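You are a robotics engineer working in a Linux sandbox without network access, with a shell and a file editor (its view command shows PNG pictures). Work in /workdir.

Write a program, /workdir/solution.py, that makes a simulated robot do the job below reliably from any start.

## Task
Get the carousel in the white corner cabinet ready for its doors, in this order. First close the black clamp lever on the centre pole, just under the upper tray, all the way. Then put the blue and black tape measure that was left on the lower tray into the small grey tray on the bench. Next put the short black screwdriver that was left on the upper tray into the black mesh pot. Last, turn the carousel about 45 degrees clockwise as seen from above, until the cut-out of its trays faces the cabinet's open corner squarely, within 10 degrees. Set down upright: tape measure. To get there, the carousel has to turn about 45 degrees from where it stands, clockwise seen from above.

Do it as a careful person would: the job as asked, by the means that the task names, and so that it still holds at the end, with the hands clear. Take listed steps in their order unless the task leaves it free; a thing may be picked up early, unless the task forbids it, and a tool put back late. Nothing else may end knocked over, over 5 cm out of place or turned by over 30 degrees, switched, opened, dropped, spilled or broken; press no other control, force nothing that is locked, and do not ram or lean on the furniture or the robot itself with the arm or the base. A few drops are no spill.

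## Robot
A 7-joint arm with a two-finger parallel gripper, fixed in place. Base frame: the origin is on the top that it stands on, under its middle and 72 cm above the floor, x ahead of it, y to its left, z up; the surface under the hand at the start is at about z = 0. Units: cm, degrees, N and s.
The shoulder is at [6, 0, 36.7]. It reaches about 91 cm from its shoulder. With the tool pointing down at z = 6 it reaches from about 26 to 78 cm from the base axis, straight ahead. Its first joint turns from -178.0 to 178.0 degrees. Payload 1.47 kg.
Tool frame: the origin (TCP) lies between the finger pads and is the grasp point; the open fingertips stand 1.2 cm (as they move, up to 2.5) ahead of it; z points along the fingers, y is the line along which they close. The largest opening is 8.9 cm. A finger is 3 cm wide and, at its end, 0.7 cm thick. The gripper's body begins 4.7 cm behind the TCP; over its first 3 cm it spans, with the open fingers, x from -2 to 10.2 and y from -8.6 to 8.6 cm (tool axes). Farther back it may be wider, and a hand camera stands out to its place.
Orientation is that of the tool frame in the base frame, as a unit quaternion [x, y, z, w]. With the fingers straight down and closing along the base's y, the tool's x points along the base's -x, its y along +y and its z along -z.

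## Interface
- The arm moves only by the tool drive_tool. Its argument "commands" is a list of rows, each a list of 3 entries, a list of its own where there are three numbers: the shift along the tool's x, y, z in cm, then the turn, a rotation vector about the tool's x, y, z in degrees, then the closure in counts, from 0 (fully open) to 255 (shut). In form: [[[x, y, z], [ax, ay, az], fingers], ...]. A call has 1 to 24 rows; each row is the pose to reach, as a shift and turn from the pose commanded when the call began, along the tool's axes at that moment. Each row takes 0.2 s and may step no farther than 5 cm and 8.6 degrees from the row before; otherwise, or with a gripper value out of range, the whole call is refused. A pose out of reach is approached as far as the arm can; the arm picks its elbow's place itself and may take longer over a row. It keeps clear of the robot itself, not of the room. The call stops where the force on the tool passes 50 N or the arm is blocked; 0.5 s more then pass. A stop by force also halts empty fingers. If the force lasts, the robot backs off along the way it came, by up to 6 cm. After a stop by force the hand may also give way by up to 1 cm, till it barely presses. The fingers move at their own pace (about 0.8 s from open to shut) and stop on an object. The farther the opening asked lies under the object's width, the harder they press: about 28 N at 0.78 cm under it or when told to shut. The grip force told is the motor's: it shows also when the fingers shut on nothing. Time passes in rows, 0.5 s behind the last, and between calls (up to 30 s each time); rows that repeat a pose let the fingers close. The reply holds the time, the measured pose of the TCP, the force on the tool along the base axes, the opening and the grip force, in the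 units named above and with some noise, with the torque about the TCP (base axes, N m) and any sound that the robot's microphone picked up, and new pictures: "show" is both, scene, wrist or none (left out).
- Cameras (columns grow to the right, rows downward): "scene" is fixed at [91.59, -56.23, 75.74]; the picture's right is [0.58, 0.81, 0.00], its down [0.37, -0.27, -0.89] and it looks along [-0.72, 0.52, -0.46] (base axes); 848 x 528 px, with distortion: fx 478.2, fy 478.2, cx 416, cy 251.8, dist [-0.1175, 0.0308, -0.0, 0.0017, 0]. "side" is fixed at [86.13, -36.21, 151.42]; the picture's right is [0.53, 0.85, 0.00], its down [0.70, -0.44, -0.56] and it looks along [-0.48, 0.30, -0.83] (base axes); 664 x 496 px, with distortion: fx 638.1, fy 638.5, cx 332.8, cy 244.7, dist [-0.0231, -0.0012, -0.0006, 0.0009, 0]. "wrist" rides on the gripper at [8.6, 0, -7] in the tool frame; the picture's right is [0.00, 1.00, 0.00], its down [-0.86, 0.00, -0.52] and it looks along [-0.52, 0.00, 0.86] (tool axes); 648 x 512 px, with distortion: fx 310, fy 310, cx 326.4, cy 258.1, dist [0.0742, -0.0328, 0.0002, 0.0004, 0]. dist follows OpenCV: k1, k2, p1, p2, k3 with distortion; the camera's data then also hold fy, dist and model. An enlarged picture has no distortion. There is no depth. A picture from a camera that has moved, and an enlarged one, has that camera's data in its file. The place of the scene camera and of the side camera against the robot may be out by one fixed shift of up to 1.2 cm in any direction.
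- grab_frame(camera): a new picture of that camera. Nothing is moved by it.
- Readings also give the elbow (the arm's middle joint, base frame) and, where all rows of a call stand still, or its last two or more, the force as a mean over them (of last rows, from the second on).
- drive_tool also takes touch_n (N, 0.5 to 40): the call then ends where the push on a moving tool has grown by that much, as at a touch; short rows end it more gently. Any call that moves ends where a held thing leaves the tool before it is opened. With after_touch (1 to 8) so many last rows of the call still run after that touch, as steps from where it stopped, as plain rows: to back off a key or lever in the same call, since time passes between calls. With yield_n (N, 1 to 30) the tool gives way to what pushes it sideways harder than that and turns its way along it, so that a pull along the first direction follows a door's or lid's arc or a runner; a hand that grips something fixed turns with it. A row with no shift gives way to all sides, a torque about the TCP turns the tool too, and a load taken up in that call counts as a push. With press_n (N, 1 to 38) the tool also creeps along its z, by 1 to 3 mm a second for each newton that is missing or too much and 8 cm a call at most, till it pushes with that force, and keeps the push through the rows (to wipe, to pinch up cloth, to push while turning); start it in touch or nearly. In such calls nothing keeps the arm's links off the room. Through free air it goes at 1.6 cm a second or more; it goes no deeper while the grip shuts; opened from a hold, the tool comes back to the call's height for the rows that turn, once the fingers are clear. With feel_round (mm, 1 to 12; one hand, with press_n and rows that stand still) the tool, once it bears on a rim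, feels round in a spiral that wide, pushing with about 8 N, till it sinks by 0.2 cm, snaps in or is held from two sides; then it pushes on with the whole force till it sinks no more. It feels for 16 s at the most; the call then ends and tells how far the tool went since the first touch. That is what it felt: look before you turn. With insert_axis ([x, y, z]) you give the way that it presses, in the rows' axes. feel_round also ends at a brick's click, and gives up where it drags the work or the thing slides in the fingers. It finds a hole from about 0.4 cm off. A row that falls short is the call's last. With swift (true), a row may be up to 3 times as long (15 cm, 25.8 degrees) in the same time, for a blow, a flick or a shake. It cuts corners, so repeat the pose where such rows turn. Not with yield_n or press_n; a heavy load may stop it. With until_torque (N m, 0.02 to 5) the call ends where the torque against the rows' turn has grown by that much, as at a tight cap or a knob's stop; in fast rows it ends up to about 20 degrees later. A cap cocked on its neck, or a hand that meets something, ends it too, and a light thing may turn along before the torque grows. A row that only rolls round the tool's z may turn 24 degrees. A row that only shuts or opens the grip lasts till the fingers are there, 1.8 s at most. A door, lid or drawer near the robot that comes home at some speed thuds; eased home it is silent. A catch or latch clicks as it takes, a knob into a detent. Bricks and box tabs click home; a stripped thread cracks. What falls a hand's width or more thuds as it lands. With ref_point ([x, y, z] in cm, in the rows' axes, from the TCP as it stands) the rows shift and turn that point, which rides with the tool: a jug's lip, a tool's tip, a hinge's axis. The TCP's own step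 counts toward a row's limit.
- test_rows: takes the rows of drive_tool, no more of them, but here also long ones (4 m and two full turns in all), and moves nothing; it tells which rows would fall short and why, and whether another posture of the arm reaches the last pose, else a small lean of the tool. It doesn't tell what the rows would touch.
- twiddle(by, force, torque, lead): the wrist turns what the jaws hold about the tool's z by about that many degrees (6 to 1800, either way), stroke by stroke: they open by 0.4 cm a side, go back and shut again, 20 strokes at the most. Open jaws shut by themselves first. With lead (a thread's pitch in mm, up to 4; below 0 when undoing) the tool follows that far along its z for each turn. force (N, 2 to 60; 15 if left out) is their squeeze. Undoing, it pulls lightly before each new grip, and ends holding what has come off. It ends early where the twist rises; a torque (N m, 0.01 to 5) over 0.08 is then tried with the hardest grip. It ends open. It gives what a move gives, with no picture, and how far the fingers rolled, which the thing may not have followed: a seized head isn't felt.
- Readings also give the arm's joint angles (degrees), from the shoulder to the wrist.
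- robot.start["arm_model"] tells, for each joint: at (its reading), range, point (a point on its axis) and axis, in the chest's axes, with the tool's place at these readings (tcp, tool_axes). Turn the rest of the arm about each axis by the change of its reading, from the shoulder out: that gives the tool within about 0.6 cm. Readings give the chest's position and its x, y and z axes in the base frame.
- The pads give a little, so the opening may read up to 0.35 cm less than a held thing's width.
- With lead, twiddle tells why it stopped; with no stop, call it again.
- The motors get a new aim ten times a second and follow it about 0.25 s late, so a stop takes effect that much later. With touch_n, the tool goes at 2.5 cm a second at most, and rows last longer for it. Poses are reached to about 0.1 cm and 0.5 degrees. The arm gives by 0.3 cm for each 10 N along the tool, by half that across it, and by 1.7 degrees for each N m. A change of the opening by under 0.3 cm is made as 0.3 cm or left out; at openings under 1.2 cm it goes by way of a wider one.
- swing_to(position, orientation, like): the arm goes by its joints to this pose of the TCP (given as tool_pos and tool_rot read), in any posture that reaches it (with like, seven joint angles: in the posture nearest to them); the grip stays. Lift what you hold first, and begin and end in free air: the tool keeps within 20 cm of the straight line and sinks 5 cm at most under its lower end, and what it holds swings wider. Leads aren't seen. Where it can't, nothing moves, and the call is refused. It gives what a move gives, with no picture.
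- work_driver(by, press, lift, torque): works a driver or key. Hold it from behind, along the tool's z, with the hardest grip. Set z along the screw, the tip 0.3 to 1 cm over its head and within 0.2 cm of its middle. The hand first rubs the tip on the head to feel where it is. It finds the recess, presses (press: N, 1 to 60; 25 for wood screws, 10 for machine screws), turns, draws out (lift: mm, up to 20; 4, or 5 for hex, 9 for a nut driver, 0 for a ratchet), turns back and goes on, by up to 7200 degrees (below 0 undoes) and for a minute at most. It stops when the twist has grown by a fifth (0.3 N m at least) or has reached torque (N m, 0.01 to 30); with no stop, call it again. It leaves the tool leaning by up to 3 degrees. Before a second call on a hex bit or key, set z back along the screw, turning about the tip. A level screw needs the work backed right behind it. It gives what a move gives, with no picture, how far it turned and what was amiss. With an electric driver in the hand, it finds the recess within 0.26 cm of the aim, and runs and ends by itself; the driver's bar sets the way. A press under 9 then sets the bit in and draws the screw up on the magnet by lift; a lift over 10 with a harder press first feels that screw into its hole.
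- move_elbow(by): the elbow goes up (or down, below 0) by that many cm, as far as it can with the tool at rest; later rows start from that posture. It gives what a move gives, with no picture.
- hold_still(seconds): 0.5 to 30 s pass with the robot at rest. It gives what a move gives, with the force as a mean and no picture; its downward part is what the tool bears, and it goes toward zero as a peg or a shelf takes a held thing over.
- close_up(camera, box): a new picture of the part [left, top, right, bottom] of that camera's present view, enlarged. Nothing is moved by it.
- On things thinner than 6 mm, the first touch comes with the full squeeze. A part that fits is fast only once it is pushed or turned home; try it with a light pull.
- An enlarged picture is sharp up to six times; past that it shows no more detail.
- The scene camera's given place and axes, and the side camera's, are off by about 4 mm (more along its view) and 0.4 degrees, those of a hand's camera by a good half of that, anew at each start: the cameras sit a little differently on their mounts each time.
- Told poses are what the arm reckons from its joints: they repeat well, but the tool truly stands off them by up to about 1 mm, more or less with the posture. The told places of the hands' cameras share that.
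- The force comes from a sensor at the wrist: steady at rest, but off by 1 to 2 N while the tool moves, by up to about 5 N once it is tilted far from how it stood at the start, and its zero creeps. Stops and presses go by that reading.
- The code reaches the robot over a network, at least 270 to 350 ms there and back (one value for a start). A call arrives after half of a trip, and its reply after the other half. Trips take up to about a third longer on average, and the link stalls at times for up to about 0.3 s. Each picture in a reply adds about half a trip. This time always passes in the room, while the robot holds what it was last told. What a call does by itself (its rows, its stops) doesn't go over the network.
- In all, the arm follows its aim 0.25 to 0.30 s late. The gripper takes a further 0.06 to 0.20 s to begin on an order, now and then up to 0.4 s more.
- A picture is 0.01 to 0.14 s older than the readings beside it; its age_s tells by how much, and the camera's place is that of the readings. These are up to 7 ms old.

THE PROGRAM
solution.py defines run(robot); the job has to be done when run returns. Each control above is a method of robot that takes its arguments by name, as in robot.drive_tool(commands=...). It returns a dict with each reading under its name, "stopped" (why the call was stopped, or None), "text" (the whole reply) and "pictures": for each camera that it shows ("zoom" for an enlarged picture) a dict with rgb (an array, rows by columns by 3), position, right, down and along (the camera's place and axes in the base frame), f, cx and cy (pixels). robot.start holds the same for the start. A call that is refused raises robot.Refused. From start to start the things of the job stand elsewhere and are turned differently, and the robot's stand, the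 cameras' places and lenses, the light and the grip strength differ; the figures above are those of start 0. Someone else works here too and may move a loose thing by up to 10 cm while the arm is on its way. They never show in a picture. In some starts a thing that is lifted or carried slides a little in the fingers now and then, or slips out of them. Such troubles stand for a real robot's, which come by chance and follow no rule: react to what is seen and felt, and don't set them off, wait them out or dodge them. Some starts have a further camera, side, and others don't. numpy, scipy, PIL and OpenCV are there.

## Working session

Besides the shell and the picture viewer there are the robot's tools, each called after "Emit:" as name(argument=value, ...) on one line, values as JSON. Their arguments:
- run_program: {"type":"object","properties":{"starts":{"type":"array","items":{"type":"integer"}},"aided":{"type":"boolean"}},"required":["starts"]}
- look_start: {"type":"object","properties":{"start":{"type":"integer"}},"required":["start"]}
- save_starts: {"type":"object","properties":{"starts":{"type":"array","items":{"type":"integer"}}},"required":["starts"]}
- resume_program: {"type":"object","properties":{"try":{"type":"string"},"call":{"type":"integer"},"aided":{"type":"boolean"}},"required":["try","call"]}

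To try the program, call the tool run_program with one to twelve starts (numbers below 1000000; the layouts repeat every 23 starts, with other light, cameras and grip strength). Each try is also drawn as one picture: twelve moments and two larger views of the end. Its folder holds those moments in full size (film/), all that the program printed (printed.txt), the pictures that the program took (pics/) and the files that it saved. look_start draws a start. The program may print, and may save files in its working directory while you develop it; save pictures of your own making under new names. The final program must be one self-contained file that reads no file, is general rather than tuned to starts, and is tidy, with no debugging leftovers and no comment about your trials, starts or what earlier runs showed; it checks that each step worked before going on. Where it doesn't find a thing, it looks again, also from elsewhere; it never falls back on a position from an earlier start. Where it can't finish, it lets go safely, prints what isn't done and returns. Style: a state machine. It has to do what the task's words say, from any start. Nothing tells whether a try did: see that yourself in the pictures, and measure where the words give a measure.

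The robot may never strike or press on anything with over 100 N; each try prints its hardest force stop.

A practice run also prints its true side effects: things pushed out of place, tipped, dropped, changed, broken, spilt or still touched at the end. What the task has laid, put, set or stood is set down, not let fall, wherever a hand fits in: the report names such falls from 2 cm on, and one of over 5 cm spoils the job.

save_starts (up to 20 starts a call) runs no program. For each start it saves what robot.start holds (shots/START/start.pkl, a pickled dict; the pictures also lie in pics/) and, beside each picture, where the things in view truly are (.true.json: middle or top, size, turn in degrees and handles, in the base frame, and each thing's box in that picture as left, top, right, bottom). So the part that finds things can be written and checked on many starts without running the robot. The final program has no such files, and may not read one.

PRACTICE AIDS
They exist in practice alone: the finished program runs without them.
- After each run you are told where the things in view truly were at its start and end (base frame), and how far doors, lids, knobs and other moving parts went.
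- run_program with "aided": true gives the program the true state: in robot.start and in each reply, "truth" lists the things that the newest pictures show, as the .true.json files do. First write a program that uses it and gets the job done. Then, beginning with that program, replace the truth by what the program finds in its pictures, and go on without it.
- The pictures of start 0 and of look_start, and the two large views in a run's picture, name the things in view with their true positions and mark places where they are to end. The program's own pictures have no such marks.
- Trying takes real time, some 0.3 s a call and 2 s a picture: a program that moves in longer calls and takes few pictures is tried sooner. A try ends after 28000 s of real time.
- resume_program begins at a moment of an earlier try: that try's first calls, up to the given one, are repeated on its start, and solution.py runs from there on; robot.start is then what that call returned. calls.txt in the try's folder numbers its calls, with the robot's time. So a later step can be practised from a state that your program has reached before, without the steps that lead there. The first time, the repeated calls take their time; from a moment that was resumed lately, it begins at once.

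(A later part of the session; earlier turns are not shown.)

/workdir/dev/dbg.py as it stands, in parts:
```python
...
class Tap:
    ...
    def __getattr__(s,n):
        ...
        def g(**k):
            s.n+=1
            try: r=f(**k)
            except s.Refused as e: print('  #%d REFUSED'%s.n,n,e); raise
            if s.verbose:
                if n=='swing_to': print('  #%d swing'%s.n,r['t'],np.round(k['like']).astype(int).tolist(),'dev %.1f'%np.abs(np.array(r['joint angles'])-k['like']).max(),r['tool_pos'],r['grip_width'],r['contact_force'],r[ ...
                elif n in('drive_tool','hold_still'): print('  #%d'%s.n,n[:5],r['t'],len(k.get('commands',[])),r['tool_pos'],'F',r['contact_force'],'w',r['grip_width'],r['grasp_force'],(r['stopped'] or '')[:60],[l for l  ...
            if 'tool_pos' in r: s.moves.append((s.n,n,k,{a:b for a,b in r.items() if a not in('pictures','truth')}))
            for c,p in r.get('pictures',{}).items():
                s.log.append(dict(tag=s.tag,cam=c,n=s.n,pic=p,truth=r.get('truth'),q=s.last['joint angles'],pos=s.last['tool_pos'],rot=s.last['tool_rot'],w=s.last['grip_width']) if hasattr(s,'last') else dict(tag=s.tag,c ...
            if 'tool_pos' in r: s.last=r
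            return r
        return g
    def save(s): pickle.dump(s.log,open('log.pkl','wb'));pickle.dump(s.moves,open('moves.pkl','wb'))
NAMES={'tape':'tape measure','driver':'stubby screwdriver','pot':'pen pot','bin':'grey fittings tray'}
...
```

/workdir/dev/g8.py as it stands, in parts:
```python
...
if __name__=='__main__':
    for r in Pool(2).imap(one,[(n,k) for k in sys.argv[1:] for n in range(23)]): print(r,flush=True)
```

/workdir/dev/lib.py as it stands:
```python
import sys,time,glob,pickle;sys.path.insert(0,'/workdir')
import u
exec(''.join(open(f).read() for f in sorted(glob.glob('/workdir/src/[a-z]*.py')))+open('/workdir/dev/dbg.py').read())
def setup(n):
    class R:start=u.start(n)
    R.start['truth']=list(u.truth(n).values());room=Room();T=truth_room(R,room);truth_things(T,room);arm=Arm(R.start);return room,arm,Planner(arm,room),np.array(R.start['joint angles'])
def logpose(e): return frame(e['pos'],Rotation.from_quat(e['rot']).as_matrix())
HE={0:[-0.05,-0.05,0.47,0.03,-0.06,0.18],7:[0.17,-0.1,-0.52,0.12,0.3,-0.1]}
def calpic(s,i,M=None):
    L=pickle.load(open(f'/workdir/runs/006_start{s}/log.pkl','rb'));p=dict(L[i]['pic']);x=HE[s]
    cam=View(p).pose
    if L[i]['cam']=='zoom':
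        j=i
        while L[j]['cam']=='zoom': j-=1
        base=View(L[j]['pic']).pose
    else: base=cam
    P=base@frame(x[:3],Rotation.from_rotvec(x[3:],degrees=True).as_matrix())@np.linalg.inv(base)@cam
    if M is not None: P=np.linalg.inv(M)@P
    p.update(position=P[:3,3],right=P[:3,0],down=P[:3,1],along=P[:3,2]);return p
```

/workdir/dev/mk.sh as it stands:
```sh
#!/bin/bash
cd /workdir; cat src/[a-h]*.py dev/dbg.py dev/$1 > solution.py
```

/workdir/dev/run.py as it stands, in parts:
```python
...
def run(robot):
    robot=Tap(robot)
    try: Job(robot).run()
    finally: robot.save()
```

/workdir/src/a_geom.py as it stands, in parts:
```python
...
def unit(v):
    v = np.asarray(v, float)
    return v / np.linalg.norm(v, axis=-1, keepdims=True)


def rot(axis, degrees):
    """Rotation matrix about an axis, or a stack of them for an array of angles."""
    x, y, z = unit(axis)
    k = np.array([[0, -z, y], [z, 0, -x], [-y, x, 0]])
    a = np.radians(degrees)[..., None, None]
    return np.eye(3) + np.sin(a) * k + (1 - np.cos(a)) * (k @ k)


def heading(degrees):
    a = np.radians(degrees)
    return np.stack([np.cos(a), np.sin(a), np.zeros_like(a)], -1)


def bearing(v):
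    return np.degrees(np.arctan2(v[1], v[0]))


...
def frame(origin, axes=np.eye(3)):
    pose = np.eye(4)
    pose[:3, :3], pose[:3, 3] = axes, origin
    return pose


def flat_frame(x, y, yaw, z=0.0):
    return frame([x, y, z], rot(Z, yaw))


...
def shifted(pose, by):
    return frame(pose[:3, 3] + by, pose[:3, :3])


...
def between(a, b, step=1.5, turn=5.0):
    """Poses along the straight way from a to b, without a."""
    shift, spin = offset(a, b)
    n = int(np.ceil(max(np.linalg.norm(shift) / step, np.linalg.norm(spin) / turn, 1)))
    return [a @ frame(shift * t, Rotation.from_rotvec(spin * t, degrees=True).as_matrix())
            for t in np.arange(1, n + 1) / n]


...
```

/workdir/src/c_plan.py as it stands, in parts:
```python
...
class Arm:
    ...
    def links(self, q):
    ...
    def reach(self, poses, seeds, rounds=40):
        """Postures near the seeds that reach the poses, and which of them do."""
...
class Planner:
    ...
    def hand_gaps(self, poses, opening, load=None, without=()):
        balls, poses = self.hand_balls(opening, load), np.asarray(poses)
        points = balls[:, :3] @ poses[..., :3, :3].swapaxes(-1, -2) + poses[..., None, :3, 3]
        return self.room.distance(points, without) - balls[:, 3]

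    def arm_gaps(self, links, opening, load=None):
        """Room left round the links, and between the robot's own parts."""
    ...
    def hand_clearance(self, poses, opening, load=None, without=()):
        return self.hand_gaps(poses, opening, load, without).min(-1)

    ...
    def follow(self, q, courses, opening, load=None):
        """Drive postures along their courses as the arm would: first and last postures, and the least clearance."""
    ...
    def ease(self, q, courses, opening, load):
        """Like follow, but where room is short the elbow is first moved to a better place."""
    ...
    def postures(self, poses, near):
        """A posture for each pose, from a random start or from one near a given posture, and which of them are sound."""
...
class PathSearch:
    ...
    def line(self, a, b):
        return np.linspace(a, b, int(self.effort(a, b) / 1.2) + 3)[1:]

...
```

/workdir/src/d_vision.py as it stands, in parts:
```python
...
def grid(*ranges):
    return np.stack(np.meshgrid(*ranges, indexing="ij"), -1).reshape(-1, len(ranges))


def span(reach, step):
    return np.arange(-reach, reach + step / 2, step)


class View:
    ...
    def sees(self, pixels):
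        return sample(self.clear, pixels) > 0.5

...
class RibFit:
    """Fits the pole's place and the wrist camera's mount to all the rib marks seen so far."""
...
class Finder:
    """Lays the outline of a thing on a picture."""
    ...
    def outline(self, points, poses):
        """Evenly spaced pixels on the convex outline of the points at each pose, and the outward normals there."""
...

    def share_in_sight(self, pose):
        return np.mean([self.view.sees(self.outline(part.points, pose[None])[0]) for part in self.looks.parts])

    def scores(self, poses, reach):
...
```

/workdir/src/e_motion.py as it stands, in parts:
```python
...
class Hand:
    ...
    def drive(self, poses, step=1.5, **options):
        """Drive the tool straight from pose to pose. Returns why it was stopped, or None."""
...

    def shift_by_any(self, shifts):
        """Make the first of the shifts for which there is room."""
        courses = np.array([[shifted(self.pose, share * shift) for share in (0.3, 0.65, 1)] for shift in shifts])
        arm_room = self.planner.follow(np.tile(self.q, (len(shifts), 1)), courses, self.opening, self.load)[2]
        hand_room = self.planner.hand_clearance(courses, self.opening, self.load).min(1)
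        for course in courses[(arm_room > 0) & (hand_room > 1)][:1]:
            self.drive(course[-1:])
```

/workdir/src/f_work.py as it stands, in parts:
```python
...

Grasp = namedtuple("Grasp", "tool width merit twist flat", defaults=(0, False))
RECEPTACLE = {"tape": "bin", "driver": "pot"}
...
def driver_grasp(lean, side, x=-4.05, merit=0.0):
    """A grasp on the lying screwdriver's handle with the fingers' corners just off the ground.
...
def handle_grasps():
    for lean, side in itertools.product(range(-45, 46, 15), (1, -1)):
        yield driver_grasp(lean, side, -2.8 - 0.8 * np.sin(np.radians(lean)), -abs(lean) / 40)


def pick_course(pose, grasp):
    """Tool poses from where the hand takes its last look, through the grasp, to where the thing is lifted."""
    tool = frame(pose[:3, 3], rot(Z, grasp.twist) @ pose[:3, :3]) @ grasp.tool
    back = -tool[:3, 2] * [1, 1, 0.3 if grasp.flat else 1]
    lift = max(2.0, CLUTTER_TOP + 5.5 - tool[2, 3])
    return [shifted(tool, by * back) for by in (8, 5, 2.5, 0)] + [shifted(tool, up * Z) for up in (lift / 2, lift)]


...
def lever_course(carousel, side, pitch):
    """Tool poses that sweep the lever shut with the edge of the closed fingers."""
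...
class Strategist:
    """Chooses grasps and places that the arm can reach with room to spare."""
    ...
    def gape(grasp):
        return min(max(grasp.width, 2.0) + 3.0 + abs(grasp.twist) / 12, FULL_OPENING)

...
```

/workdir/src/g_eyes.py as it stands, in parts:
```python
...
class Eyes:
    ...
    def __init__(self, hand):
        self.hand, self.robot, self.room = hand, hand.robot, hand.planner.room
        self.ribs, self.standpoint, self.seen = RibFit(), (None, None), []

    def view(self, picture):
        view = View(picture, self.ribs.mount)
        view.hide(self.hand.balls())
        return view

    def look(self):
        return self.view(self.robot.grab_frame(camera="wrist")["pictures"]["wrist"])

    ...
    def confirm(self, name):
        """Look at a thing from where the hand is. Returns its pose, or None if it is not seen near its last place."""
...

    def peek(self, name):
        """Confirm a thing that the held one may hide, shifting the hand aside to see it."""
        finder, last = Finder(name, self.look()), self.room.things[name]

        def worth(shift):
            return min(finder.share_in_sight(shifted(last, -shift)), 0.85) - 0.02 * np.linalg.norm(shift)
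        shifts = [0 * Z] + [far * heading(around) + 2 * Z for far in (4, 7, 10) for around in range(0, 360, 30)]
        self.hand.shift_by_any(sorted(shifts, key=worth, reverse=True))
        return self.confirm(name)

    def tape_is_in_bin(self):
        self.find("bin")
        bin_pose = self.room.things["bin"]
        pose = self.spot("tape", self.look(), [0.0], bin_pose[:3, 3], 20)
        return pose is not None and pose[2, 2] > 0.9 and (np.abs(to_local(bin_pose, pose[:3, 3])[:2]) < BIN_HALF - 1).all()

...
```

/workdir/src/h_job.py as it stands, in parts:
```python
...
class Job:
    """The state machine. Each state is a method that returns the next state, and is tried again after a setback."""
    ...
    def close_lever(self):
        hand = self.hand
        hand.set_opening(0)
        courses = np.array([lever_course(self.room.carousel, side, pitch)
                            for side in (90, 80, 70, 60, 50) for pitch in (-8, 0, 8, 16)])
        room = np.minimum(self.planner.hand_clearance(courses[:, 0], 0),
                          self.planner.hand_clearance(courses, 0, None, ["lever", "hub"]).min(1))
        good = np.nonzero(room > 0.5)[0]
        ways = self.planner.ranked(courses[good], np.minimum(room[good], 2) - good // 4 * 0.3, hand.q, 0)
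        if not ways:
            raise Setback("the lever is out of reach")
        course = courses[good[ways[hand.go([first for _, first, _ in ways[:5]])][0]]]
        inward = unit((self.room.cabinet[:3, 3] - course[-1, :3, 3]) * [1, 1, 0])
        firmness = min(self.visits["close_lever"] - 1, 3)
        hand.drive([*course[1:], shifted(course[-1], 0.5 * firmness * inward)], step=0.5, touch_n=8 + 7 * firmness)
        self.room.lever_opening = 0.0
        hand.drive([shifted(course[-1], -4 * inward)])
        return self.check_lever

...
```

View /workdir/m.png

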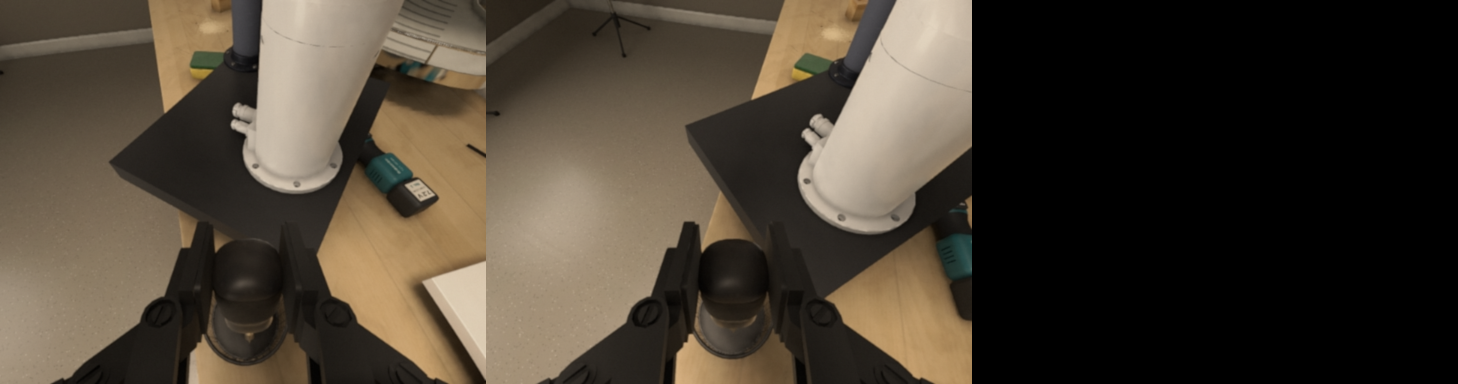

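```bash
cd /workdir; python3 - <<'E'
p='src/e_motion.py';s=open(p).read()
old=s[s.index("    def shift_by_any"):]
new='''    def drive_to_any(self, poses):
        """Drive straight to the first of the poses for which there is room."""
        for pose in poses:
            course = np.array([self.pose, *between(self.pose, pose, 3, 10)])
            arm_room = self.planner.follow(self.q[None], course[None], self.opening, self.load)[2][0]
            if arm_room > -0.3 and self.planner.hand_clearance(course[1:], self.opening, self.load).min() > 1:
                self.drive([pose], step=2)
                return


'''
s=s.replace(old,new)
open(p,'w').write(s)
p='src/d_vision.py';s=open(p).read()
s=s.replace('''    def share_in_sight(self, pose):
        return np.mean([self.view.sees(self.outline(part.points, pose[None])[0]) for part in self.looks.parts])
''','''    def shares_in_sight(self, poses):
        return np.mean([self.view.sees(self.outline(part.points, poses)[0]) for part in self.looks.parts], (0, 2))
''')
open(p,'w').write(s)
p='src/g_eyes.py';s=open(p).read()
old=s[s.index("    def peek("):s.index("    def tape_is_in_bin")]
new='''    def peek(self, name):
        """Confirm a thing that the held one may hide, moving the hand a little to see it."""
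        here, last = self.hand.pose, self.room.things[name]
        moves = grid((0, 5, 10), range(0, 360, 45), span(36, 12), span(30, 15))
        poses = np.array([shifted(here @ frame(0 * Z, rot(Y, nod) @ rot(X, tilt)), far * (heading(around) + 0.3 * Z))
                          for far, around, nod, tilt in moves])
        sight = Finder(name, self.look()).shares_in_sight(here @ np.linalg.inv(poses) @ last)
        steep = unit((poses @ self.hand.camera)[:, :3, 3] - last[:3, 3])[:, 2]
        worth = np.minimum(sight, 0.95) + 0.5 * steep - np.abs(moves) @ [0.005, 0, 0.002, 0.002]
        self.hand.drive_to_any(poses[np.argsort(-worth)[:60]])
        return self.confirm(name)

'''
s=s.replace(old,new)
s=s.replace("self.ribs, self.standpoint, self.seen = RibFit(), (None, None), []","self.ribs, self.standpoint, self.seen, self.turn_seen = RibFit(), (None, None), [], False")
open(p,'w').write(s)
p='src/f_work.py';s=open(p).read()
s=s.replace('''    for lean, side in itertools.product(range(-45, 46, 15), (1, -1)):
        yield driver_grasp(lean, side, -2.8 - 0.8 * np.sin(np.radians(lean)), -abs(lean) / 40)
''','''    """Grasps anywhere on the handle, which may also turn it into line."""
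    for lean, side, twist in itertools.product(range(-45, 46, 15), (1, -1), (0, -14, 14, -28, 28)):
        grasp = driver_grasp(lean, side, -2.8 - 0.8 * np.sin(np.radians(lean)), -abs(lean) / 40 - abs(twist) / 12)
        yield grasp._replace(twist=twist)
''')
s=s.replace('''    tool = frame(pose[:3, 3], rot(Z, grasp.twist) @ pose[:3, :3]) @ grasp.tool
''','''    tool = pose @ grasp.tool
    pads = tool[:3, 3] + 0.9 * tool[:3, 2]
    tool = frame(pads) @ flat_frame(0, 0, grasp.twist) @ shifted(tool, -pads)
''')
open(p,'w').write(s)
p='src/h_job.py';s=open(p).read()
s=s.replace('''        courses = np.array([lever_course(self.room.carousel, side, pitch)
                            for side in (90, 80, 70, 60, 50) for pitch in (-8, 0, 8, 16)])
''','''        courses = np.array([lever_course(self.room.carousel, side, pitch)
                            for side in (100, 95, 90, 85, 80, 70, 65, 60, 55) for pitch in range(-24, 5, 4)])
''')
s=s.replace("np.minimum(room[good], 2) - good // 4 * 0.3, hand.q, 0)","np.minimum(room[good], 1.5), hand.q, 0)")
s=s.replace("ways[:5]])][0]]]\n        inward","ways[:2]])][0]]]\n        inward")
open(p,'w').write(s)
E
cd dev; sed -i 's/for n in range(23)\]/for n in eval(os.environ.get("N","range(23)"))]/; 1i import os' g8.py; N="[10,17,0]" OMP_NUM_THREADS=1 python3 g8.py driver; cd ..; python3 - <<'E'
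p='dev/dbg.py';s=open(p).read()
s=s.replace("            if 'tool_pos' in r: s.moves","            h=r.get('hardest press of base, trunk or arm so far')\n            if h and h!=s.hard: s.hard=h;print('  !!! HARD PRESS',h)\n            if 'tool_pos' in r: s.moves").replace("s.n=0;","s.n=0;s.hard=None;")
s=s.replace("print('  #%d swing'","s.say('  #%d swing'").replace("print('  #%d'%s.n,n[:5]","s.say('  #%d'%s.n,n[:5]")
s=s.replace("    def save(s):","    def say(s,*a): print(*a)\n    def save(s):")
open(p,'w').write(s)
p='dev/run.py';s=open(p).read()
s=s.replace('''    try: Job(robot).run()
    finally: robot.save()''','''    import io,sys,contextlib,traceback
    buf=io.StringIO()
    try:
        with contextlib.redirect_stdout(buf):
            try: Job(robot).run()
            except Exception: print('CRASH',traceback.format_exc())
    finally:
        robot.save();open('full.txt','w').write(buf.getvalue())
        for l in buf.getvalue().split('\\n'):
            if any(k in l for k in ('setback','!!!','Not done','job is done','REFUSED','Error','CRASH')): print(l[:150])''')
open(p,'w').write(s)
E
bash dev/mk.sh run.py
```

```text
10 driver (16 2) yaw   66  FAIL 1.5s
17 driver (22 4) yaw   55 | w4 tw0 lean 30 cam+1 gap 0.4 -> tool 30 STAGED| w4 tw0 lean 24 cam+1 gap 1.0 -> tool 49 gap 0.64 tip 2.1 5.3s
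 0 driver (24 -8) yaw  -51 | w4 tw14 lean 30 cam-1 gap 1.2 -> tool 30 STAGED| w4 tw0 lean 24 cam+1 gap 1.0 -> tool 49 gap 0.64 tip 2.1 5.2s
```

```bash
cd /workdir/dev; cat > g11.py <<'E'
from lib import *
np.set_printoptions(suppress=True,linewidth=220,precision=1)
room,arm,pl,q0=setup(10);room.lever_opening=0;S=Strategist(pl);P=room.things['driver']
for g in list(handle_grasps()):
    c=np.array(pick_course(P,g));G=pl.hand_gaps(c[:4],S.gape(g))
    if G.min()<0: continue
    q,good=pl.postures(np.tile(c[0],(200,1,1)),q0);f,l,r=pl.ease(q[good],np.tile(c,(good.sum(),1,1,1)),8.9,None);i=r.argmax();qq=f[i];o=''
    for p in c: qq=arm.reach(p,qq)[0];gg=pl.arm_gaps(arm.links(qq),8.9)[0];o+=' %.1f(%d)'%(gg.min(),gg.argmin())
    print('lean %.0f az %.0f %+d tw %d'%(np.degrees(np.arccos(-c[3][2,2])),bearing(-room.cabinet[:3,:3].T@c[3][:3,2]),np.sign(c[3][2,0]),g.twist),'%.1f'%G.min(),'%.1f'%r.max(),f[i].round(),o) if r.max()>-2.5 else None
E
OMP_NUM_THREADS=1 python3 g11.py
```

```text
Traceback (most recent call last):
  File "/workdir/dev/g11.py", line 7, in <module>
    q,good=pl.postures(np.tile(c[0],(200,1,1)),q0);f,l,r=pl.ease(q[good],np.tile(c,(good.sum(),1,1,1)),8.9,None);i=r.argmax();qq=f[i];o=''
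                                                                                                                   ~~~~~~~~^^
ValueError: attempt to get argmax of an empty sequence
```

```bash
cd /workdir/dev; sed -i 's/q0);f,l,r=pl.ease/q0)\n    if not good.any(): continue\n    f,l,r=pl.ease/; s/r.max()>-2.5/r.max()>-4/' g11.py; OMP_NUM_THREADS=1 python3 g11.py
```

```text
lean 30 az 66 +1 tw 0 0.4 -0.9 [  29.   18.   25.   69.   22.  101. -100.]  -0.9(24) 1.0(22) 2.9(22) 5.0(22) 4.1(22) 3.1(22)
lean 30 az 52 +1 tw -14 0.2 -0.8 [ 107.   21.  -78.   81.   49.  104. -106.]  -0.8(24) 0.9(22) 2.6(14) 1.9(14) 2.0(14) 2.1(14)
lean 30 az 80 +1 tw 14 0.6 -0.9 [ 17.  43.  71.  49. -12. 113. -93.]  -0.9(24) 1.4(22) 3.5(22) 5.2(19) 4.7(22) 3.7(22)
lean 30 az 66 -1 tw 0 0.0 -0.9 [ 29.  18.  25.  69.  22. 101.  80.]  -0.9(24) 1.0(22) 2.9(22) 5.0(22) 4.1(22) 3.1(22)
lean 30 az 80 -1 tw 14 0.6 -0.9 [ 17.  43.  71.  49. -11. 113.  87.]  -0.9(24) 1.4(22) 3.5(22) 5.2(19) 4.7(22) 3.7(22)
lean 30 az -86 -1 tw 28 1.6 -3.2 [  13.   -6.   66.   96.  -24.   80. -101.]  -3.2(20) -2.2(17) -1.1(17) -0.1(16) -0.2(16) -0.2(16)
lean 30 az -86 +1 tw 28 1.6 -3.2 [ 14.  -6.  66.  96. -24.  80.  79.]  -3.2(20) -2.2(17) -1.0(17) -0.1(16) -0.2(16) -0.2(16)
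lean 45 az -114 +1 tw 0 0.9 -1.9 [ 69.  23.  32.  70. -52. 113. 115.]  -1.9(20) -1.2(15) -0.7(15) -0.1(15) -0.2(15) -0.3(15)
lean 45 az -128 +1 tw -14 0.9 -2.1 [ 71.  48.  61.  38. -83. 138. 119.]  -2.1(20) -0.4(10) 0.4(10) 1.3(10) 1.4(10) 1.1(20)
lean 45 az -100 +1 tw 14 1.1 -1.7 [ 36.  17.  68.  88. -57. 104. 111.]  -1.7(20) -0.9(16) -0.1(16) 0.9(16) 0.7(16) 0.6(16)
lean 45 az -86 +1 tw 28 1.4 -1.0 [ -3.  19. 108. 103. -62.  96. 104.]  -1.0(20) 0.8(20) 2.3(19) 3.6(19) 2.8(19) 2.1(19)
```

```bash
cd /workdir; python3 - <<'E'
p='src/f_work.py';s=open(p).read()
s=s.replace('Grasp = namedtuple("Grasp", "tool width merit twist flat", defaults=(0, False))','Grasp = namedtuple("Grasp", "tool width merit twist flat standoff", defaults=(0, False, 8))')
s=s.replace('''    for lean, side, twist in itertools.product(range(-45, 46, 15), (1, -1), (0, -14, 14, -28, 28)):
        grasp = driver_grasp(lean, side, -2.8 - 0.8 * np.sin(np.radians(lean)), -abs(lean) / 40 - abs(twist) / 12)
        yield grasp._replace(twist=twist)
''','''    for lean, side, twist, standoff in itertools.product(range(-45, 46, 15), (1, -1), (0, -14, 14, -28, 28), (8, 5)):
        merit = standoff / 3 - abs(lean) / 40 - abs(twist) / 12
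        yield driver_grasp(lean, side, -2.8 - 0.8 * np.sin(np.radians(lean)), merit)._replace(twist=twist, standoff=standoff)
''')
s=s.replace("return [shifted(tool, by * back) for by in (8, 5, 2.5, 0)] + [shifted(tool, up * Z) for up in (lift / 2, lift)]",
"return ([shifted(tool, share * grasp.standoff * back) for share in (1, 0.6, 0.3, 0)]\n            + [shifted(tool, share * lift * Z) for share in (0.5, 1)])")
open(p,'w').write(s)
E
cd dev; N="[10]" OMP_NUM_THREADS=1 python3 g8.py driver; cd ..; bash dev/mk.sh run.py
```

```text
10 driver (16 2) yaw   66 | w4 tw0 lean 30 cam+1 gap 0.4 -> tool 30 STAGED| w4 tw0 lean 24 cam+1 gap 1.0 -> tool 49 gap 0.64 tip 2.1 4.8s
```

Emit:
run_program(starts=[1,2,3,5,10,12], aided=true)

```text
start 1: the program ran to its end; ended at 290 s after 153 calls; force stops 0; side effects: none; picture: runs/016_start1/film.png
truly, at the start (base frame, cm): tray clamp lever middle [21.3, 55.9, 30.8], turned to 70.0 degrees (shut 0.0, open 70.0); tape measure middle [27.2, 28.7, 12.7], turned 118.0 degrees; grey fittings tray top [35.1, -39.3, 0.3], turned -160.0 degrees; stubby screwdriver middle [15.4, 41.4, 42.6], turned 62.0 degrees; pen pot middle [19.6, -26.2, 4.9], turned 43.0 degrees; carousel middle [25.9, 64.3, 16.2], turned to 45.0 degrees (shut 0.0, open 360.0); upper left door holder middle [31.2, 41.2, 82.1], turned to 18.0 degrees (shut 0.0, open 19.0)
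truly, at the end (base frame, cm): tray clamp lever middle [23.8, 62.4, 31.4], turned to 0.0 degrees (shut 0.0, open 70.0); tape measure middle [35.2, -39.1, 3.7], turned -147.0 degrees; grey fittings tray top [35.1, -39.3, 0.3], turned -160.0 degrees; stubby screwdriver middle [20.7, -26.0, 4.8], turned -167.0 degrees; pen pot middle [19.7, -26.2, 4.9], turned 43.0 degrees; carousel middle [28.1, 65.3, 16.2], turned to 0.1 degrees (shut 0.0, open 360.0); upper right door holder middle [41.4, 44.7, 82.1], turned to 0.2 degrees (shut 0.0, open 19.0); upper carousel tray middle [28.2, 66.7, 40.0], slid to -7.0 (shut 0.0, open 12.0)
truly, parts that move: tray clamp lever turns from 0 (shut) to 70 (open) degrees: 70 at the start, 0 to 70 on the way, 0 at the end; carousel turns from 0 (shut) to 360 (open) degrees: 45 at the start, 0.1 to 45 on the way, 0.1 at the end; upper left door holder turns from 0 (shut) to 19 (open) degrees: 18 at the start, 0.2 to 18 on the way, 0.2 at the end; upper carousel tray slides from 0 (shut) to 120 (open) mm: -70 at the start, -70 to -70 on the way, -70 at the end; screwdriver reverse button slides from 0 (shut) to 3 (open) mm: -0 at the start, -0 to -0 on the way, -0 at the end; screwdriver forward button slides from 0 (shut) to 3 (open) mm: -0 at the start, -0 to -0 on the way, -0 at the end; screwdriver bit holder turns from 0 (shut) to 360 (open) degrees: 0 at the start, 0 to 0 on the way, 0 at the end; lower left door holder turns from 0 (shut) to 19 (open) degrees: 18 at the start, 0.2 to 18 on the way, 0.2 at the end
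The job is done.

start 2: the program ran to its end; ended at 181 s after 103 calls; force stops 0; side effects: none; picture: runs/016_start2/film.png
truly, at the start (base frame, cm): tray clamp lever middle [17.7, 59.4, 30.8], turned to 70.0 degrees (shut 0.0, open 70.0); tape measure middle [21.5, 50.6, 12.7], turned -78.0 degrees; grey fittings tray top [19.5, -29.5, 0.3], turned 139.0 degrees; stubby screwdriver middle [23.8, 39.8, 42.6], turned -58.0 degrees; pen pot middle [10.9, -18.5, 4.9], turned -169.0 degrees; carousel middle [22.4, 67.8, 16.2], turned to 45.0 degrees (shut 0.0, open 360.0); upper left door holder middle [27.7, 44.7, 82.1], turned to 18.0 degrees (shut 0.0, open 19.0)
truly, at the end (base frame, cm): tray clamp lever middle [21.3, 62.9, 31.4], turned to 0.1 degrees (shut 0.0, open 70.0); tape measure middle [21.0, -27.3, 3.7], turned -41.0 degrees; grey fittings tray top [19.5, -29.5, 0.3], turned 139.0 degrees; stubby screwdriver middle [23.0, 39.9, 42.6], turned -59.0 degrees; pen pot middle [10.9, -18.5, 4.9], turned -169.0 degrees; carousel middle [22.4, 67.9, 16.2], turned to 43.3 degrees (shut 0.0, open 360.0); screwdriver reverse button middle [17.6, 11.7, 4.3], slid to -0.0 (shut 0.0, open 0.3); screwdriver forward button middle [15.8, 13.1, 4.3], slid to -0.0 (shut 0.0, open 0.3); cordless screwdriver middle [19.4, 10.3, 2.1], turned 53.0 degrees; screwdriver battery middle [25.5, 5.8, 2.1], turned 53.0 degrees; screwdriver bit holder middle [11.8, 16.1, 2.1], turned to 0.0 degrees (shut 0.0, open 360.0); hex key middle [39.6, 22.6, 0.3], turned -25.0 degrees; padded batten middle [49.9, -7.4, 2.3], turned -46.0 degrees; lower left door holder middle [27.0, 44.7, 5.4], turned to 18.0 degrees (shut 0.0, open 19.0); fittings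 tray middle [19.5, -29.5, 2.3], turned 139.0 degrees; sponge middle [-20.5, 20.5, 1.6]
truly, parts that move: tray clamp lever turns from 0 (shut) to 70 (open) degrees: 70 at the start, 0.1 to 70 on the way, 0.1 at the end; carousel turns from 0 (shut) to 360 (open) degrees: 45 at the start, 43.3 to 45 on the way, 43.3 at the end; upper left door holder turns from 0 (shut) to 19 (open) degrees: 18 at the start, 18 to 18 on the way, 18 at the end; upper right door holder turns from 0 (shut) to 19 (open) degrees: 18 at the start, 18 to 18 on the way, 18 at the end; upper carousel tray slides from 0 (shut) to 120 (open) mm: -70 at the start, -70 to -70 on the way, -70 at the end; screwdriver reverse button slides from 0 (shut) to 3 (open) mm: -0 at the start, -0 to -0 on the way, -0 at the end; screwdriver forward button slides from 0 (shut) to 3 (open) mm: -0 at the start, -0 to -0 on the way, -0 at the end; screwdriver bit holder turns from 0 (shut) to 360 (open) degrees: 0 at the start, 0 to 0 on the way, 0 at the end
solution.py:76: RuntimeWarning: invalid value encountered in matmul
  return (np.asarray(points, float) - pose[:3, 3]) @ pose[:3, :3]
solution.py:670: RuntimeWarning: invalid value encountered in divide
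  x, y = p[..., 0] / depth, p[..., 1] / depth
solution.py:268: RuntimeWarning: invalid value encountered in multiply
  along = to_local(self.cabinet, points * [1, 1, 0]) @ rot(Z, -45)
solution.py:1000: RuntimeWarning: invalid value encountered in scalar divide
  share = (above - level - height) / (view.eye[2] - level - height)
solution.py:1299: RuntimeWarning: invalid value encountered in matmul
  goal = flat_frame(pose[0, 3] + x, pose[1, 3] + y, ahead + turn, level) @ rest
solution.py:160: RuntimeWarning: invalid value encountered in cast
  i = np.clip((p[..., :2] + reach) / cell + 0.5, 0, size - 1).astype(int)
  setback: no free path was found
  setback: no way was found to move the tape
CRASH Traceback (most recent call last):
IndexError: index -9223372036854775808 is out of bounds for axis 0 with size 1201

start 3: the program ran to its end; ended at 376 s after 178 calls; force stops 0; side effects: none; picture: runs/016_start3/film.png
truly, at the start (base frame, cm): tray clamp lever middle [14.2, 63.0, 30.8], turned to 70.0 degrees (shut 0.0, open 70.0); tape measure middle [7.9, 37.8, 12.7], turned 74.0 degrees; grey fittings tray top [32.5, -36.6, 0.3], turned 107.0 degrees; stubby screwdriver middle [19.4, 51.6, 42.6], turned 70.0 degrees; pen pot middle [19.0, -20.0, 4.9], turned 139.0 degrees; carousel middle [18.9, 71.3, 16.2], turned to 45.0 degrees (shut 0.0, open 360.0)
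truly, at the end (base frame, cm): tray clamp lever middle [17.8, 66.4, 31.4], turned to 0.1 degrees (shut 0.0, open 70.0); tape measure middle [31.9, -34.2, 3.7], turned 1.0 degrees; grey fittings tray top [32.5, -36.6, 0.3], turned 107.0 degrees; stubby screwdriver middle [19.0, 51.7, 42.6], turned 68.0 degrees; pen pot middle [19.0, -20.0, 4.9], turned 139.0 degrees; carousel middle [18.9, 71.4, 16.2], turned to 43.7 degrees (shut 0.0, open 360.0); hex key middle [36.1, 26.2, 0.3], turned -25.0 degrees; screwdriver reverse button middle [14.1, 15.3, 4.3], slid to -0.0 (shut 0.0, open 0.3); screwdriver forward button middle [12.3, 16.6, 4.3], slid to -0.0 (shut 0.0, open 0.3); lower left door holder middle [23.7, 48.2, 5.4], turned to 18.0 degrees (shut 0.0, open 19.0); cordless screwdriver middle [15.9, 13.9, 2.1], turned 53.0 degrees; screwdriver battery middle [22.0, 9.3, 2.1], turned 53.0 degrees; padded batten middle [46.3, -3.9, 2.3], turned -46.0 degrees
truly, parts that move: tray clamp lever turns from 0 (shut) to 70 (open) degrees: 70 at the start, 0.1 to 70 on the way, 0.1 at the end; carousel turns from 0 (shut) to 360 (open) degrees: 45 at the start, 43.7 to 45 on the way, 43.7 at the end; upper left door holder turns from 0 (shut) to 19 (open) degrees: 18 at the start, 18 to 18 on the way, 18 at the end; upper carousel tray slides from 0 (shut) to 120 (open) mm: -70 at the start, -70 to -70 on the way, -70 at the end; screwdriver reverse button slides from 0 (shut) to 3 (open) mm: -0 at the start, -0 to -0 on the way, -0 at the end; screwdriver forward button slides from 0 (shut) to 3 (open) mm: -0 at the start, -0 to -0 on the way, -0 at the end; lower left door holder turns from 0 (shut) to 19 (open) degrees: 18 at the start, 18 to 18 on the way, 18 at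 the end; lower right door holder turns from 0 (shut) to 19 (open) degrees: 18 at the start, 18 to 18 on the way, 18 at the end
  setback: the tape is not where it was
  setback: no way was found to move the tape
  setback: the tape is not where it was
  setback: no way was found to move the tape
  setback: no way was found to move the tape
  setback: no way was found to move the tape
  setback: no way was found to move the tape
Not done: putting the tape measure into the grey tray; putting the screwdriver into the pot; turning the carousel square

start 5: the program ran to its end; ended at 409 s after 250 calls; force stops 0; side effects: none; picture: runs/016_start5/film.png
truly, at the start (base frame, cm): tray clamp lever middle [17.7, 59.4, 30.8], turned to 70.0 degrees (shut 0.0, open 70.0); tape measure middle [9.7, 36.3, 12.7], turned -61.0 degrees; grey fittings tray top [34.5, -31.1, 0.3], turned -16.0 degrees; stubby screwdriver middle [20.9, 32.0, 42.6], turned -149.0 degrees; pen pot middle [13.5, -21.3, 4.9], turned -145.0 degrees; carousel middle [22.4, 67.8, 16.2], turned to 45.0 degrees (shut 0.0, open 360.0)
truly, at the end (base frame, cm): tray clamp lever middle [20.3, 66.0, 31.4], turned to 0.0 degrees (shut 0.0, open 70.0); tape measure middle [34.5, -31.5, 3.7], turned 89.0 degrees; grey fittings tray top [34.5, -31.1, 0.3], turned -16.0 degrees; stubby screwdriver middle [12.7, -21.5, 5.2], turned 16.0 degrees; pen pot middle [13.5, -21.3, 4.9], turned -145.0 degrees; carousel middle [24.5, 68.9, 16.2], turned to 0.1 degrees (shut 0.0, open 360.0); upper left door holder middle [11.7, 48.1, 82.1], turned to 0.2 degrees (shut 0.0, open 19.0); upper right door holder middle [37.8, 48.2, 82.1], turned to 0.2 degrees (shut 0.0, open 19.0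)
truly, parts that move: tray clamp lever turns from 0 (shut) to 70 (open) degrees: 70 at the start, -0 to 70 on the way, 0 at the end; carousel turns from 0 (shut) to 360 (open) degrees: 45 at the start, 0.1 to 45 on the way, 0.1 at the end; upper left door holder turns from 0 (shut) to 19 (open) degrees: 18 at the start, 0.2 to 18 on the way, 0.2 at the end; upper right door holder turns from 0 (shut) to 19 (open) degrees: 18 at the start, 0.2 to 18 on the way, 0.2 at the end; upper carousel tray slides from 0 (shut) to 120 (open) mm: -70 at the start, -70 to -70 on the way, -70 at the end; screwdriver reverse button slides from 0 (shut) to 3 (open) mm: -0 at the start, -0 to -0 on the way, -0 at the end; screwdriver forward button slides from 0 (shut) to 3 (open) mm: -0 at the start, -0 to -0 on the way, -0 at the end; screwdriver bit holder turns from 0 (shut) to 360 (open) degrees: 0 at the start, 0 to 0 on the way, 0 at the end
  setback: the driver was not found
  setback: the driver was not found
  setback: the driver was not found
The job is done.

start 10: the program ran to its end; ended at 323 s after 156 calls; force stops 0; side effects: none; picture: runs/016_start10/film.png
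truly, at the start (base frame, cm): tray clamp lever middle [21.3, 55.9, 30.8], turned to 70.0 degrees (shut 0.0, open 70.0); tape measure middle [23.1, 40.6, 12.7], turned 14.0 degrees; grey fittings tray top [33.1, -28.1, 0.3], turned -40.0 degrees; stubby screwdriver middle [30.1, 46.2, 42.6], turned -24.0 degrees; pen pot middle [14.8, -23.2, 4.9], turned 19.0 degrees; carousel middle [25.9, 64.3, 16.2], turned to 45.0 degrees (shut 0.0, open 360.0); upper left door holder middle [31.2, 41.2, 82.1], turned to 18.0 degrees (shut 0.0, open 19.0)
truly, at the end (base frame, cm): tray clamp lever middle [23.8, 62.5, 31.4], turned to 0.0 degrees (shut 0.0, open 70.0); tape measure middle [32.9, -27.8, 3.7], turned 50.0 degrees; stubby screwdriver middle [14.9, -23.1, 3.8], turned 173.0 degrees; pen pot middle [15.0, -23.2, 4.9], turned 19.0 degrees; carousel middle [28.1, 65.3, 16.2], turned to -0.1 degrees (shut 0.0, open 360.0); upper left door holder middle [15.2, 44.7, 82.1], turned to 0.2 degrees (shut 0.0, open 19.0)
truly, parts that move: tray clamp lever turns from 0 (shut) to 70 (open) degrees: 70 at the start, 0 to 70 on the way, 0 at the end; carousel turns from 0 (shut) to 360 (open) degrees: 45 at the start, -0.1 to 45 on the way, -0.1 at the end; upper left door holder turns from 0 (shut) to 19 (open) degrees: 18 at the start, 0.2 to 18 on the way, 0.2 at the end; upper carousel tray slides from 0 (shut) to 120 (open) mm: -70 at the start, -70 to -70 on the way, -70 at the end; screwdriver reverse button slides from 0 (shut) to 3 (open) mm: -0 at the start, -0 to -0 on the way, -0 at the end; screwdriver forward button slides from 0 (shut) to 3 (open) mm: -0 at the start, -0 to -0 on the way, -0 at the end; screwdriver bit holder turns from 0 (shut) to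 360 (open) degrees: 0 at the start, 0 to 0 on the way, 0 at the end; lower left door holder turns from 0 (shut) to 19 (open) degrees: 18 at the start, 0.2 to 18 on the way, 0.2 at the end
  setback: the held thing left the fingers
The job is done.

start 12: the program ran to its end; ended at 487 s after 243 calls; force stops 0; side effects: none; picture: runs/016_start12/film.png
truly, at the start (base frame, cm): tray clamp lever middle [14.2, 63.0, 30.8], turned to 70.0 degrees (shut 0.0, open 70.0); tape measure middle [14.1, 56.3, 12.7], turned 178.0 degrees; grey fittings tray top [28.8, -38.2, 0.3], turned 69.0 degrees; stubby screwdriver middle [6.4, 42.9, 42.6], turned 167.0 degrees; pen pot middle [14.6, -21.1, 4.9], turned -68.0 degrees; carousel middle [18.9, 71.3, 16.2], turned to 45.0 degrees (shut 0.0, open 360.0)
truly, at the end (base frame, cm): tray clamp lever middle [17.8, 66.3, 31.4], turned to 0.1 degrees (shut 0.0, open 70.0); tape measure middle [29.1, -38.3, 3.7], turned -21.0 degrees; grey fittings tray top [28.9, -38.2, 0.3], turned 69.0 degrees; stubby screwdriver middle [6.0, 43.1, 42.6], turned 166.0 degrees; pen pot middle [14.6, -21.1, 4.9], turned -68.0 degrees; carousel middle [18.9, 71.4, 16.2], turned to 44.1 degrees (shut 0.0, open 360.0); screwdriver battery middle [22.0, 9.3, 2.1], turned 53.0 degrees; screwdriver reverse button middle [14.1, 15.3, 4.3], slid to -0.0 (shut 0.0, open 0.3); screwdriver forward button middle [12.3, 16.6, 4.3], slid to -0.0 (shut 0.0, open 0.3); cordless screwdriver middle [15.9, 13.9, 2.1], turned 53.0 degrees; hex key middle [36.1, 26.2, 0.3], turned -25.0 degrees; padded batten middle [46.3, -3.9, 2.3], turned -46.0 degrees
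truly, parts that move: tray clamp lever turns from 0 (shut) to 70 (open) degrees: 70 at the start, 0.1 to 70 on the way, 0.1 at the end; carousel turns from 0 (shut) to 360 (open) degrees: 45 at the start, 44.1 to 45 on the way, 44.1 at the end; upper left door holder turns from 0 (shut) to 19 (open) degrees: 18 at the start, 18 to 18 on the way, 18 at the end; upper carousel tray slides from 0 (shut) to 120 (open) mm: -70 at the start, -70 to -70 on the way, -70 at the end; screwdriver reverse button slides from 0 (shut) to 3 (open) mm: -0 at the start, -0 to -0 on the way, -0 at the end; lower left door holder turns from 0 (shut) to 19 (open) degrees: 18 at the start, 18 to 18 on the way, 18 at the end; lower right door holder turns from 0 (shut) to 19 (open) degrees: 18 at the start, 18 to 18 on the way, 18 at the end; screwdriver bit holder turns from 0 (shut) to 360 (open) degrees: 0 at the start, 0 to 0 on the way, 0 at the end
  setback: no way was found to move the tape
  setback: the tape is not where it was
  setback: no way was found to move the tape
  setback: no way was found to move the tape
Not done: putting the tape measure into the grey tray; putting the screwdriver into the pot; turning the carousel square
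```

```bash
cd /workdir; f(){ grep -v '^  #\|^    cab\|^    study' runs/$1/full.txt | cut -c1-130 | sed -n "$2"; }; for s in 2 3 12; do echo == $s; f 016_start$s '/tape: place/,$p' | head -24; done; echo == 5; f 016_start5 '/driver: pick/,$p'; echo == 10; f 016_start10 '/tape: pick/,$p'
```

```text
== 2
tape: place
    spot bin [ 19.6 -29.4   0. ] 139 score 0.91 err [0.06 0.14 0.  ] yaw 0.4 tilt None
tape: check_placed
    spot bin [ 19.6 -29.3   0. ] 139 score 0.93 err [0.13 0.18 0.  ] yaw 0.4 tilt None
    in bin False
    spot tape [ 21.2 -27.5   3.8] 139 score 0.00 err [ 0.2  -0.16  0.08] yaw -179.7 tilt 0
tape: pick
    spot tape [12.4 29.4  3.4] 97 score 0.62 err [-8.63 56.68 -0.35] yaw 137.8 tilt 0
  setback: no way was found to move the tape
tape: pick
    spot tape [-42.8  76.6   3.4] 134 score 0.58 err [-63.85 103.88  -0.35] yaw 174.9 tilt 0
CRASH Traceback (most recent call last):
  File "solution.py", line 1801, in run
    try: Job(robot).run()
         ~~~~~~~~~~~~~~^^
  File "solution.py", line 1550, in run
    state = state()
  File "solution.py", line 1597, in pick
    grasp, first, self.stages = self.strategist.transfer(name, hand.q)
                                ~~~~~~~~~~~~~~~~~~~~~~~~^^^^^^^^^^^^^^
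  File "solution.py", line 1780, in g
    t=time.process_time();r=f(s,*a,**k);after(s,r,time.process_time()-t,*a);return r
                            ~^^^^^^^^^^
  File "solution.py", line 1311, in transfer
== 3
tape: place
    spot bin [ 32.3 -36.4   0. ] 108 score 0.93 err [-0.16  0.21  0.  ] yaw 0.5 tilt None
tape: check_placed
    spot bin [ 32.5 -36.3   0. ] 107 score 0.93 err [0.01 0.32 0.  ] yaw 0.2 tilt None
    in bin False
    spot tape [ 31.9 -34.9   3.8] 3 score 0.04 err [-0.   -0.69  0.06] yaw 1.8 tilt 0
tape: pick
    spot tape [-4.7  8.5 13.4] 114 score 0.59 err [-36.58  42.74   9.65] yaw 113.1 tilt 0
    grasp w 7.0 twist 0 flat True lean 60 cam 1.0 staged False 8.3s
    spot tape None
  setback: the tape is not where it was
tape: pick
    spot tape [-1.8 11.1 13.4] 96 score 0.66 err [-33.67  45.31   9.65] yaw 95.3 tilt 0
  setback: no way was found to move the tape
tape: pick
    spot tape [11.7 15.4 13.4] 90 score 0.67 err [-20.16  49.64   9.65] yaw 88.6 tilt 0
    grasp w 3.2 twist 0 flat False lean 8 cam 1.0 staged False 3.3s
    spot tape None
  setback: the tape is not where it was
tape: pick
    spot tape [11.9 -5.5 13.4] -100 score 0.56 err [-20.03  28.73   9.65] yaw -100.5 tilt 0
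  setback: no way was found to move the tape
tape: pick
    spot tape [-12.2  40.8   3.4] 147 score 0.71 err [-44.1   75.04  -0.35] yaw 146.5 tilt 0
== 12
tape: place
    spot bin [ 28.9 -38.1   0. ] 69 score 0.90 err [0.07 0.06 0.  ] yaw 0.2 tilt None
tape: check_placed
    spot bin [ 28.8 -38.4   0. ] 69 score 0.93 err [-0.11 -0.16  0.  ] yaw -0.4 tilt None
    in bin False
    spot tape [ 28.9 -38.2   4. ] -21 score 0.00 err [-0.52  0.28  0.26] yaw -0.6 tilt 1
tape: pick
    spot tape [ 29.3 -38.6   3.4] -21 score 0.61 err [-0.08 -0.09 -0.35] yaw -0.7 tilt 1
    grasp w 3.2 twist 0 flat False lean 8 cam 1.0 staged False 1.4s
    spot tape [ 29.3 -38.3   3.4] -22 score 0.64 err [-0.14  0.21 -0.35] yaw -2.1 tilt 1
tape: place
    spot bin [ 28.9 -38.2   0. ] 69 score 0.89 err [0.03 0.01 0.  ] yaw 0.1 tilt None
tape: check_placed
    spot bin [ 28.8 -38.4   0. ] 69 score 0.94 err [-0.08 -0.19  0.  ] yaw -0.3 tilt None
    in bin False
    spot tape [ 28.9 -38.2   3.4] -21 score 0.00 err [-0.19  0.1  -0.33] yaw -0.0 tilt 1
tape: pick
    spot tape [ 28.6 -38.4   3.4] -24 score 0.55 err [-0.48 -0.14 -0.35] yaw -3.1 tilt 1
    grasp w 3.2 twist 0 flat False lean 8 cam 1.0 staged False 1.4s
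    spot tape [ 29.  -38.1   3.4] -24 score 0.65 err [-0.1   0.25 -0.35] yaw -2.7 tilt 1
tape: place
    spot bin [ 28.9 -38.2   0. ] 69 score 0.90 err [-0.02  0.05  0.  ] yaw -0.3 tilt None
tape: check_placed
    spot bin [ 28.8 -38.4   0. ] 69 score 0.93 err [-0.09 -0.17  0.  ] yaw -0.3 tilt None
== 5
driver: pick
  setback: the driver was not found
driver: pick
  setback: the driver was not found
driver: pick
    spot driver [20.8 31.9 42.2] -149 score 0.89 err [-0.09 -0.13  0.  ] yaw -0.3 tilt 0
    grasp w 3.5 twist 0 flat False lean 40 cam 1.0 staged False 1.6s
    spot driver [20.8 31.8 42.2] -150 score 0.84 err [-0.15 -0.19  0.  ] yaw -1.0 tilt 0
driver: place
    spot pot [ 13.6 -21.2   0. ] 0 score 0.73 err [0.12 0.13 0.  ] yaw 0.0 tilt 0
  extra weight 0.39999999999999997
driver: check_placed
  in pot 0.5158605462028867
    in pot True
turn: check_turn
turn: turn_carousel
turn: check_turn
The job is done.
== 10
tape: pick
    spot tape [23.  40.7 12.8] 14 score 0.91 err [-0.02  0.14  0.05] yaw -0.3 tilt 1
    grasp w 7.0 twist 0 flat False lean 52 cam 1.0 staged False 9.6s
    spot tape [23.  40.6 12.8] 14 score 0.80 err [0.04 0.03 0.05] yaw 0.1 tilt 1
tape: place
    spot bin [ 33.1 -27.9   0. ] 140 score 0.90 err [-0.02  0.18  0.  ] yaw 0.4 tilt None
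tape: check_placed
    spot bin [ 33.2 -27.9   0. ] 140 score 0.98 
    in bin True
    spot tape [ 32.9 -27.6   3.4] 49 score 0.74 err [-0.04  0.23 -0.35] yaw -0.6 tilt 1
driver: pick
    spot driver [29.9 46.4 42.2] -26 score 0.82 err [-0.11  0.16  0.  ] yaw -0.7 tilt 0
    grasp w 3.5 twist 0 flat False lean 30 cam 1.0 staged True 2.9s
    spot driver [30.  46.3 42.2] -26 score 0.80 err [0.03 0.1  0.  ] yaw -0.7 tilt 0
driver: place
  setback: the held thing left the fingers
driver: recover
driver: pick
    spot driver [21.4 45.  42.2] 101 score 0.73 err [-0.14  0.21  0.1 ] yaw 1.0 tilt 22
    grasp w 3.5 twist 0 flat False lean 24 cam 1.0 staged False 1.5s
    spot driver [21.5 45.  42.2] 102 score 0.84 err [-0.02  0.15  0.1 ] yaw 1.7 tilt 22
driver: place
    spot pot [ 14.9 -23.1   0. ] 0 score 0.79 err [0.13 0.09 0.  ] yaw 0.0 tilt 0
  extra weight -0.2
driver: check_placed
  in pot 0.41248662131173275
    in pot True
turn: check_turn
turn: turn_carousel
turn: check_turn
The job is done.
```

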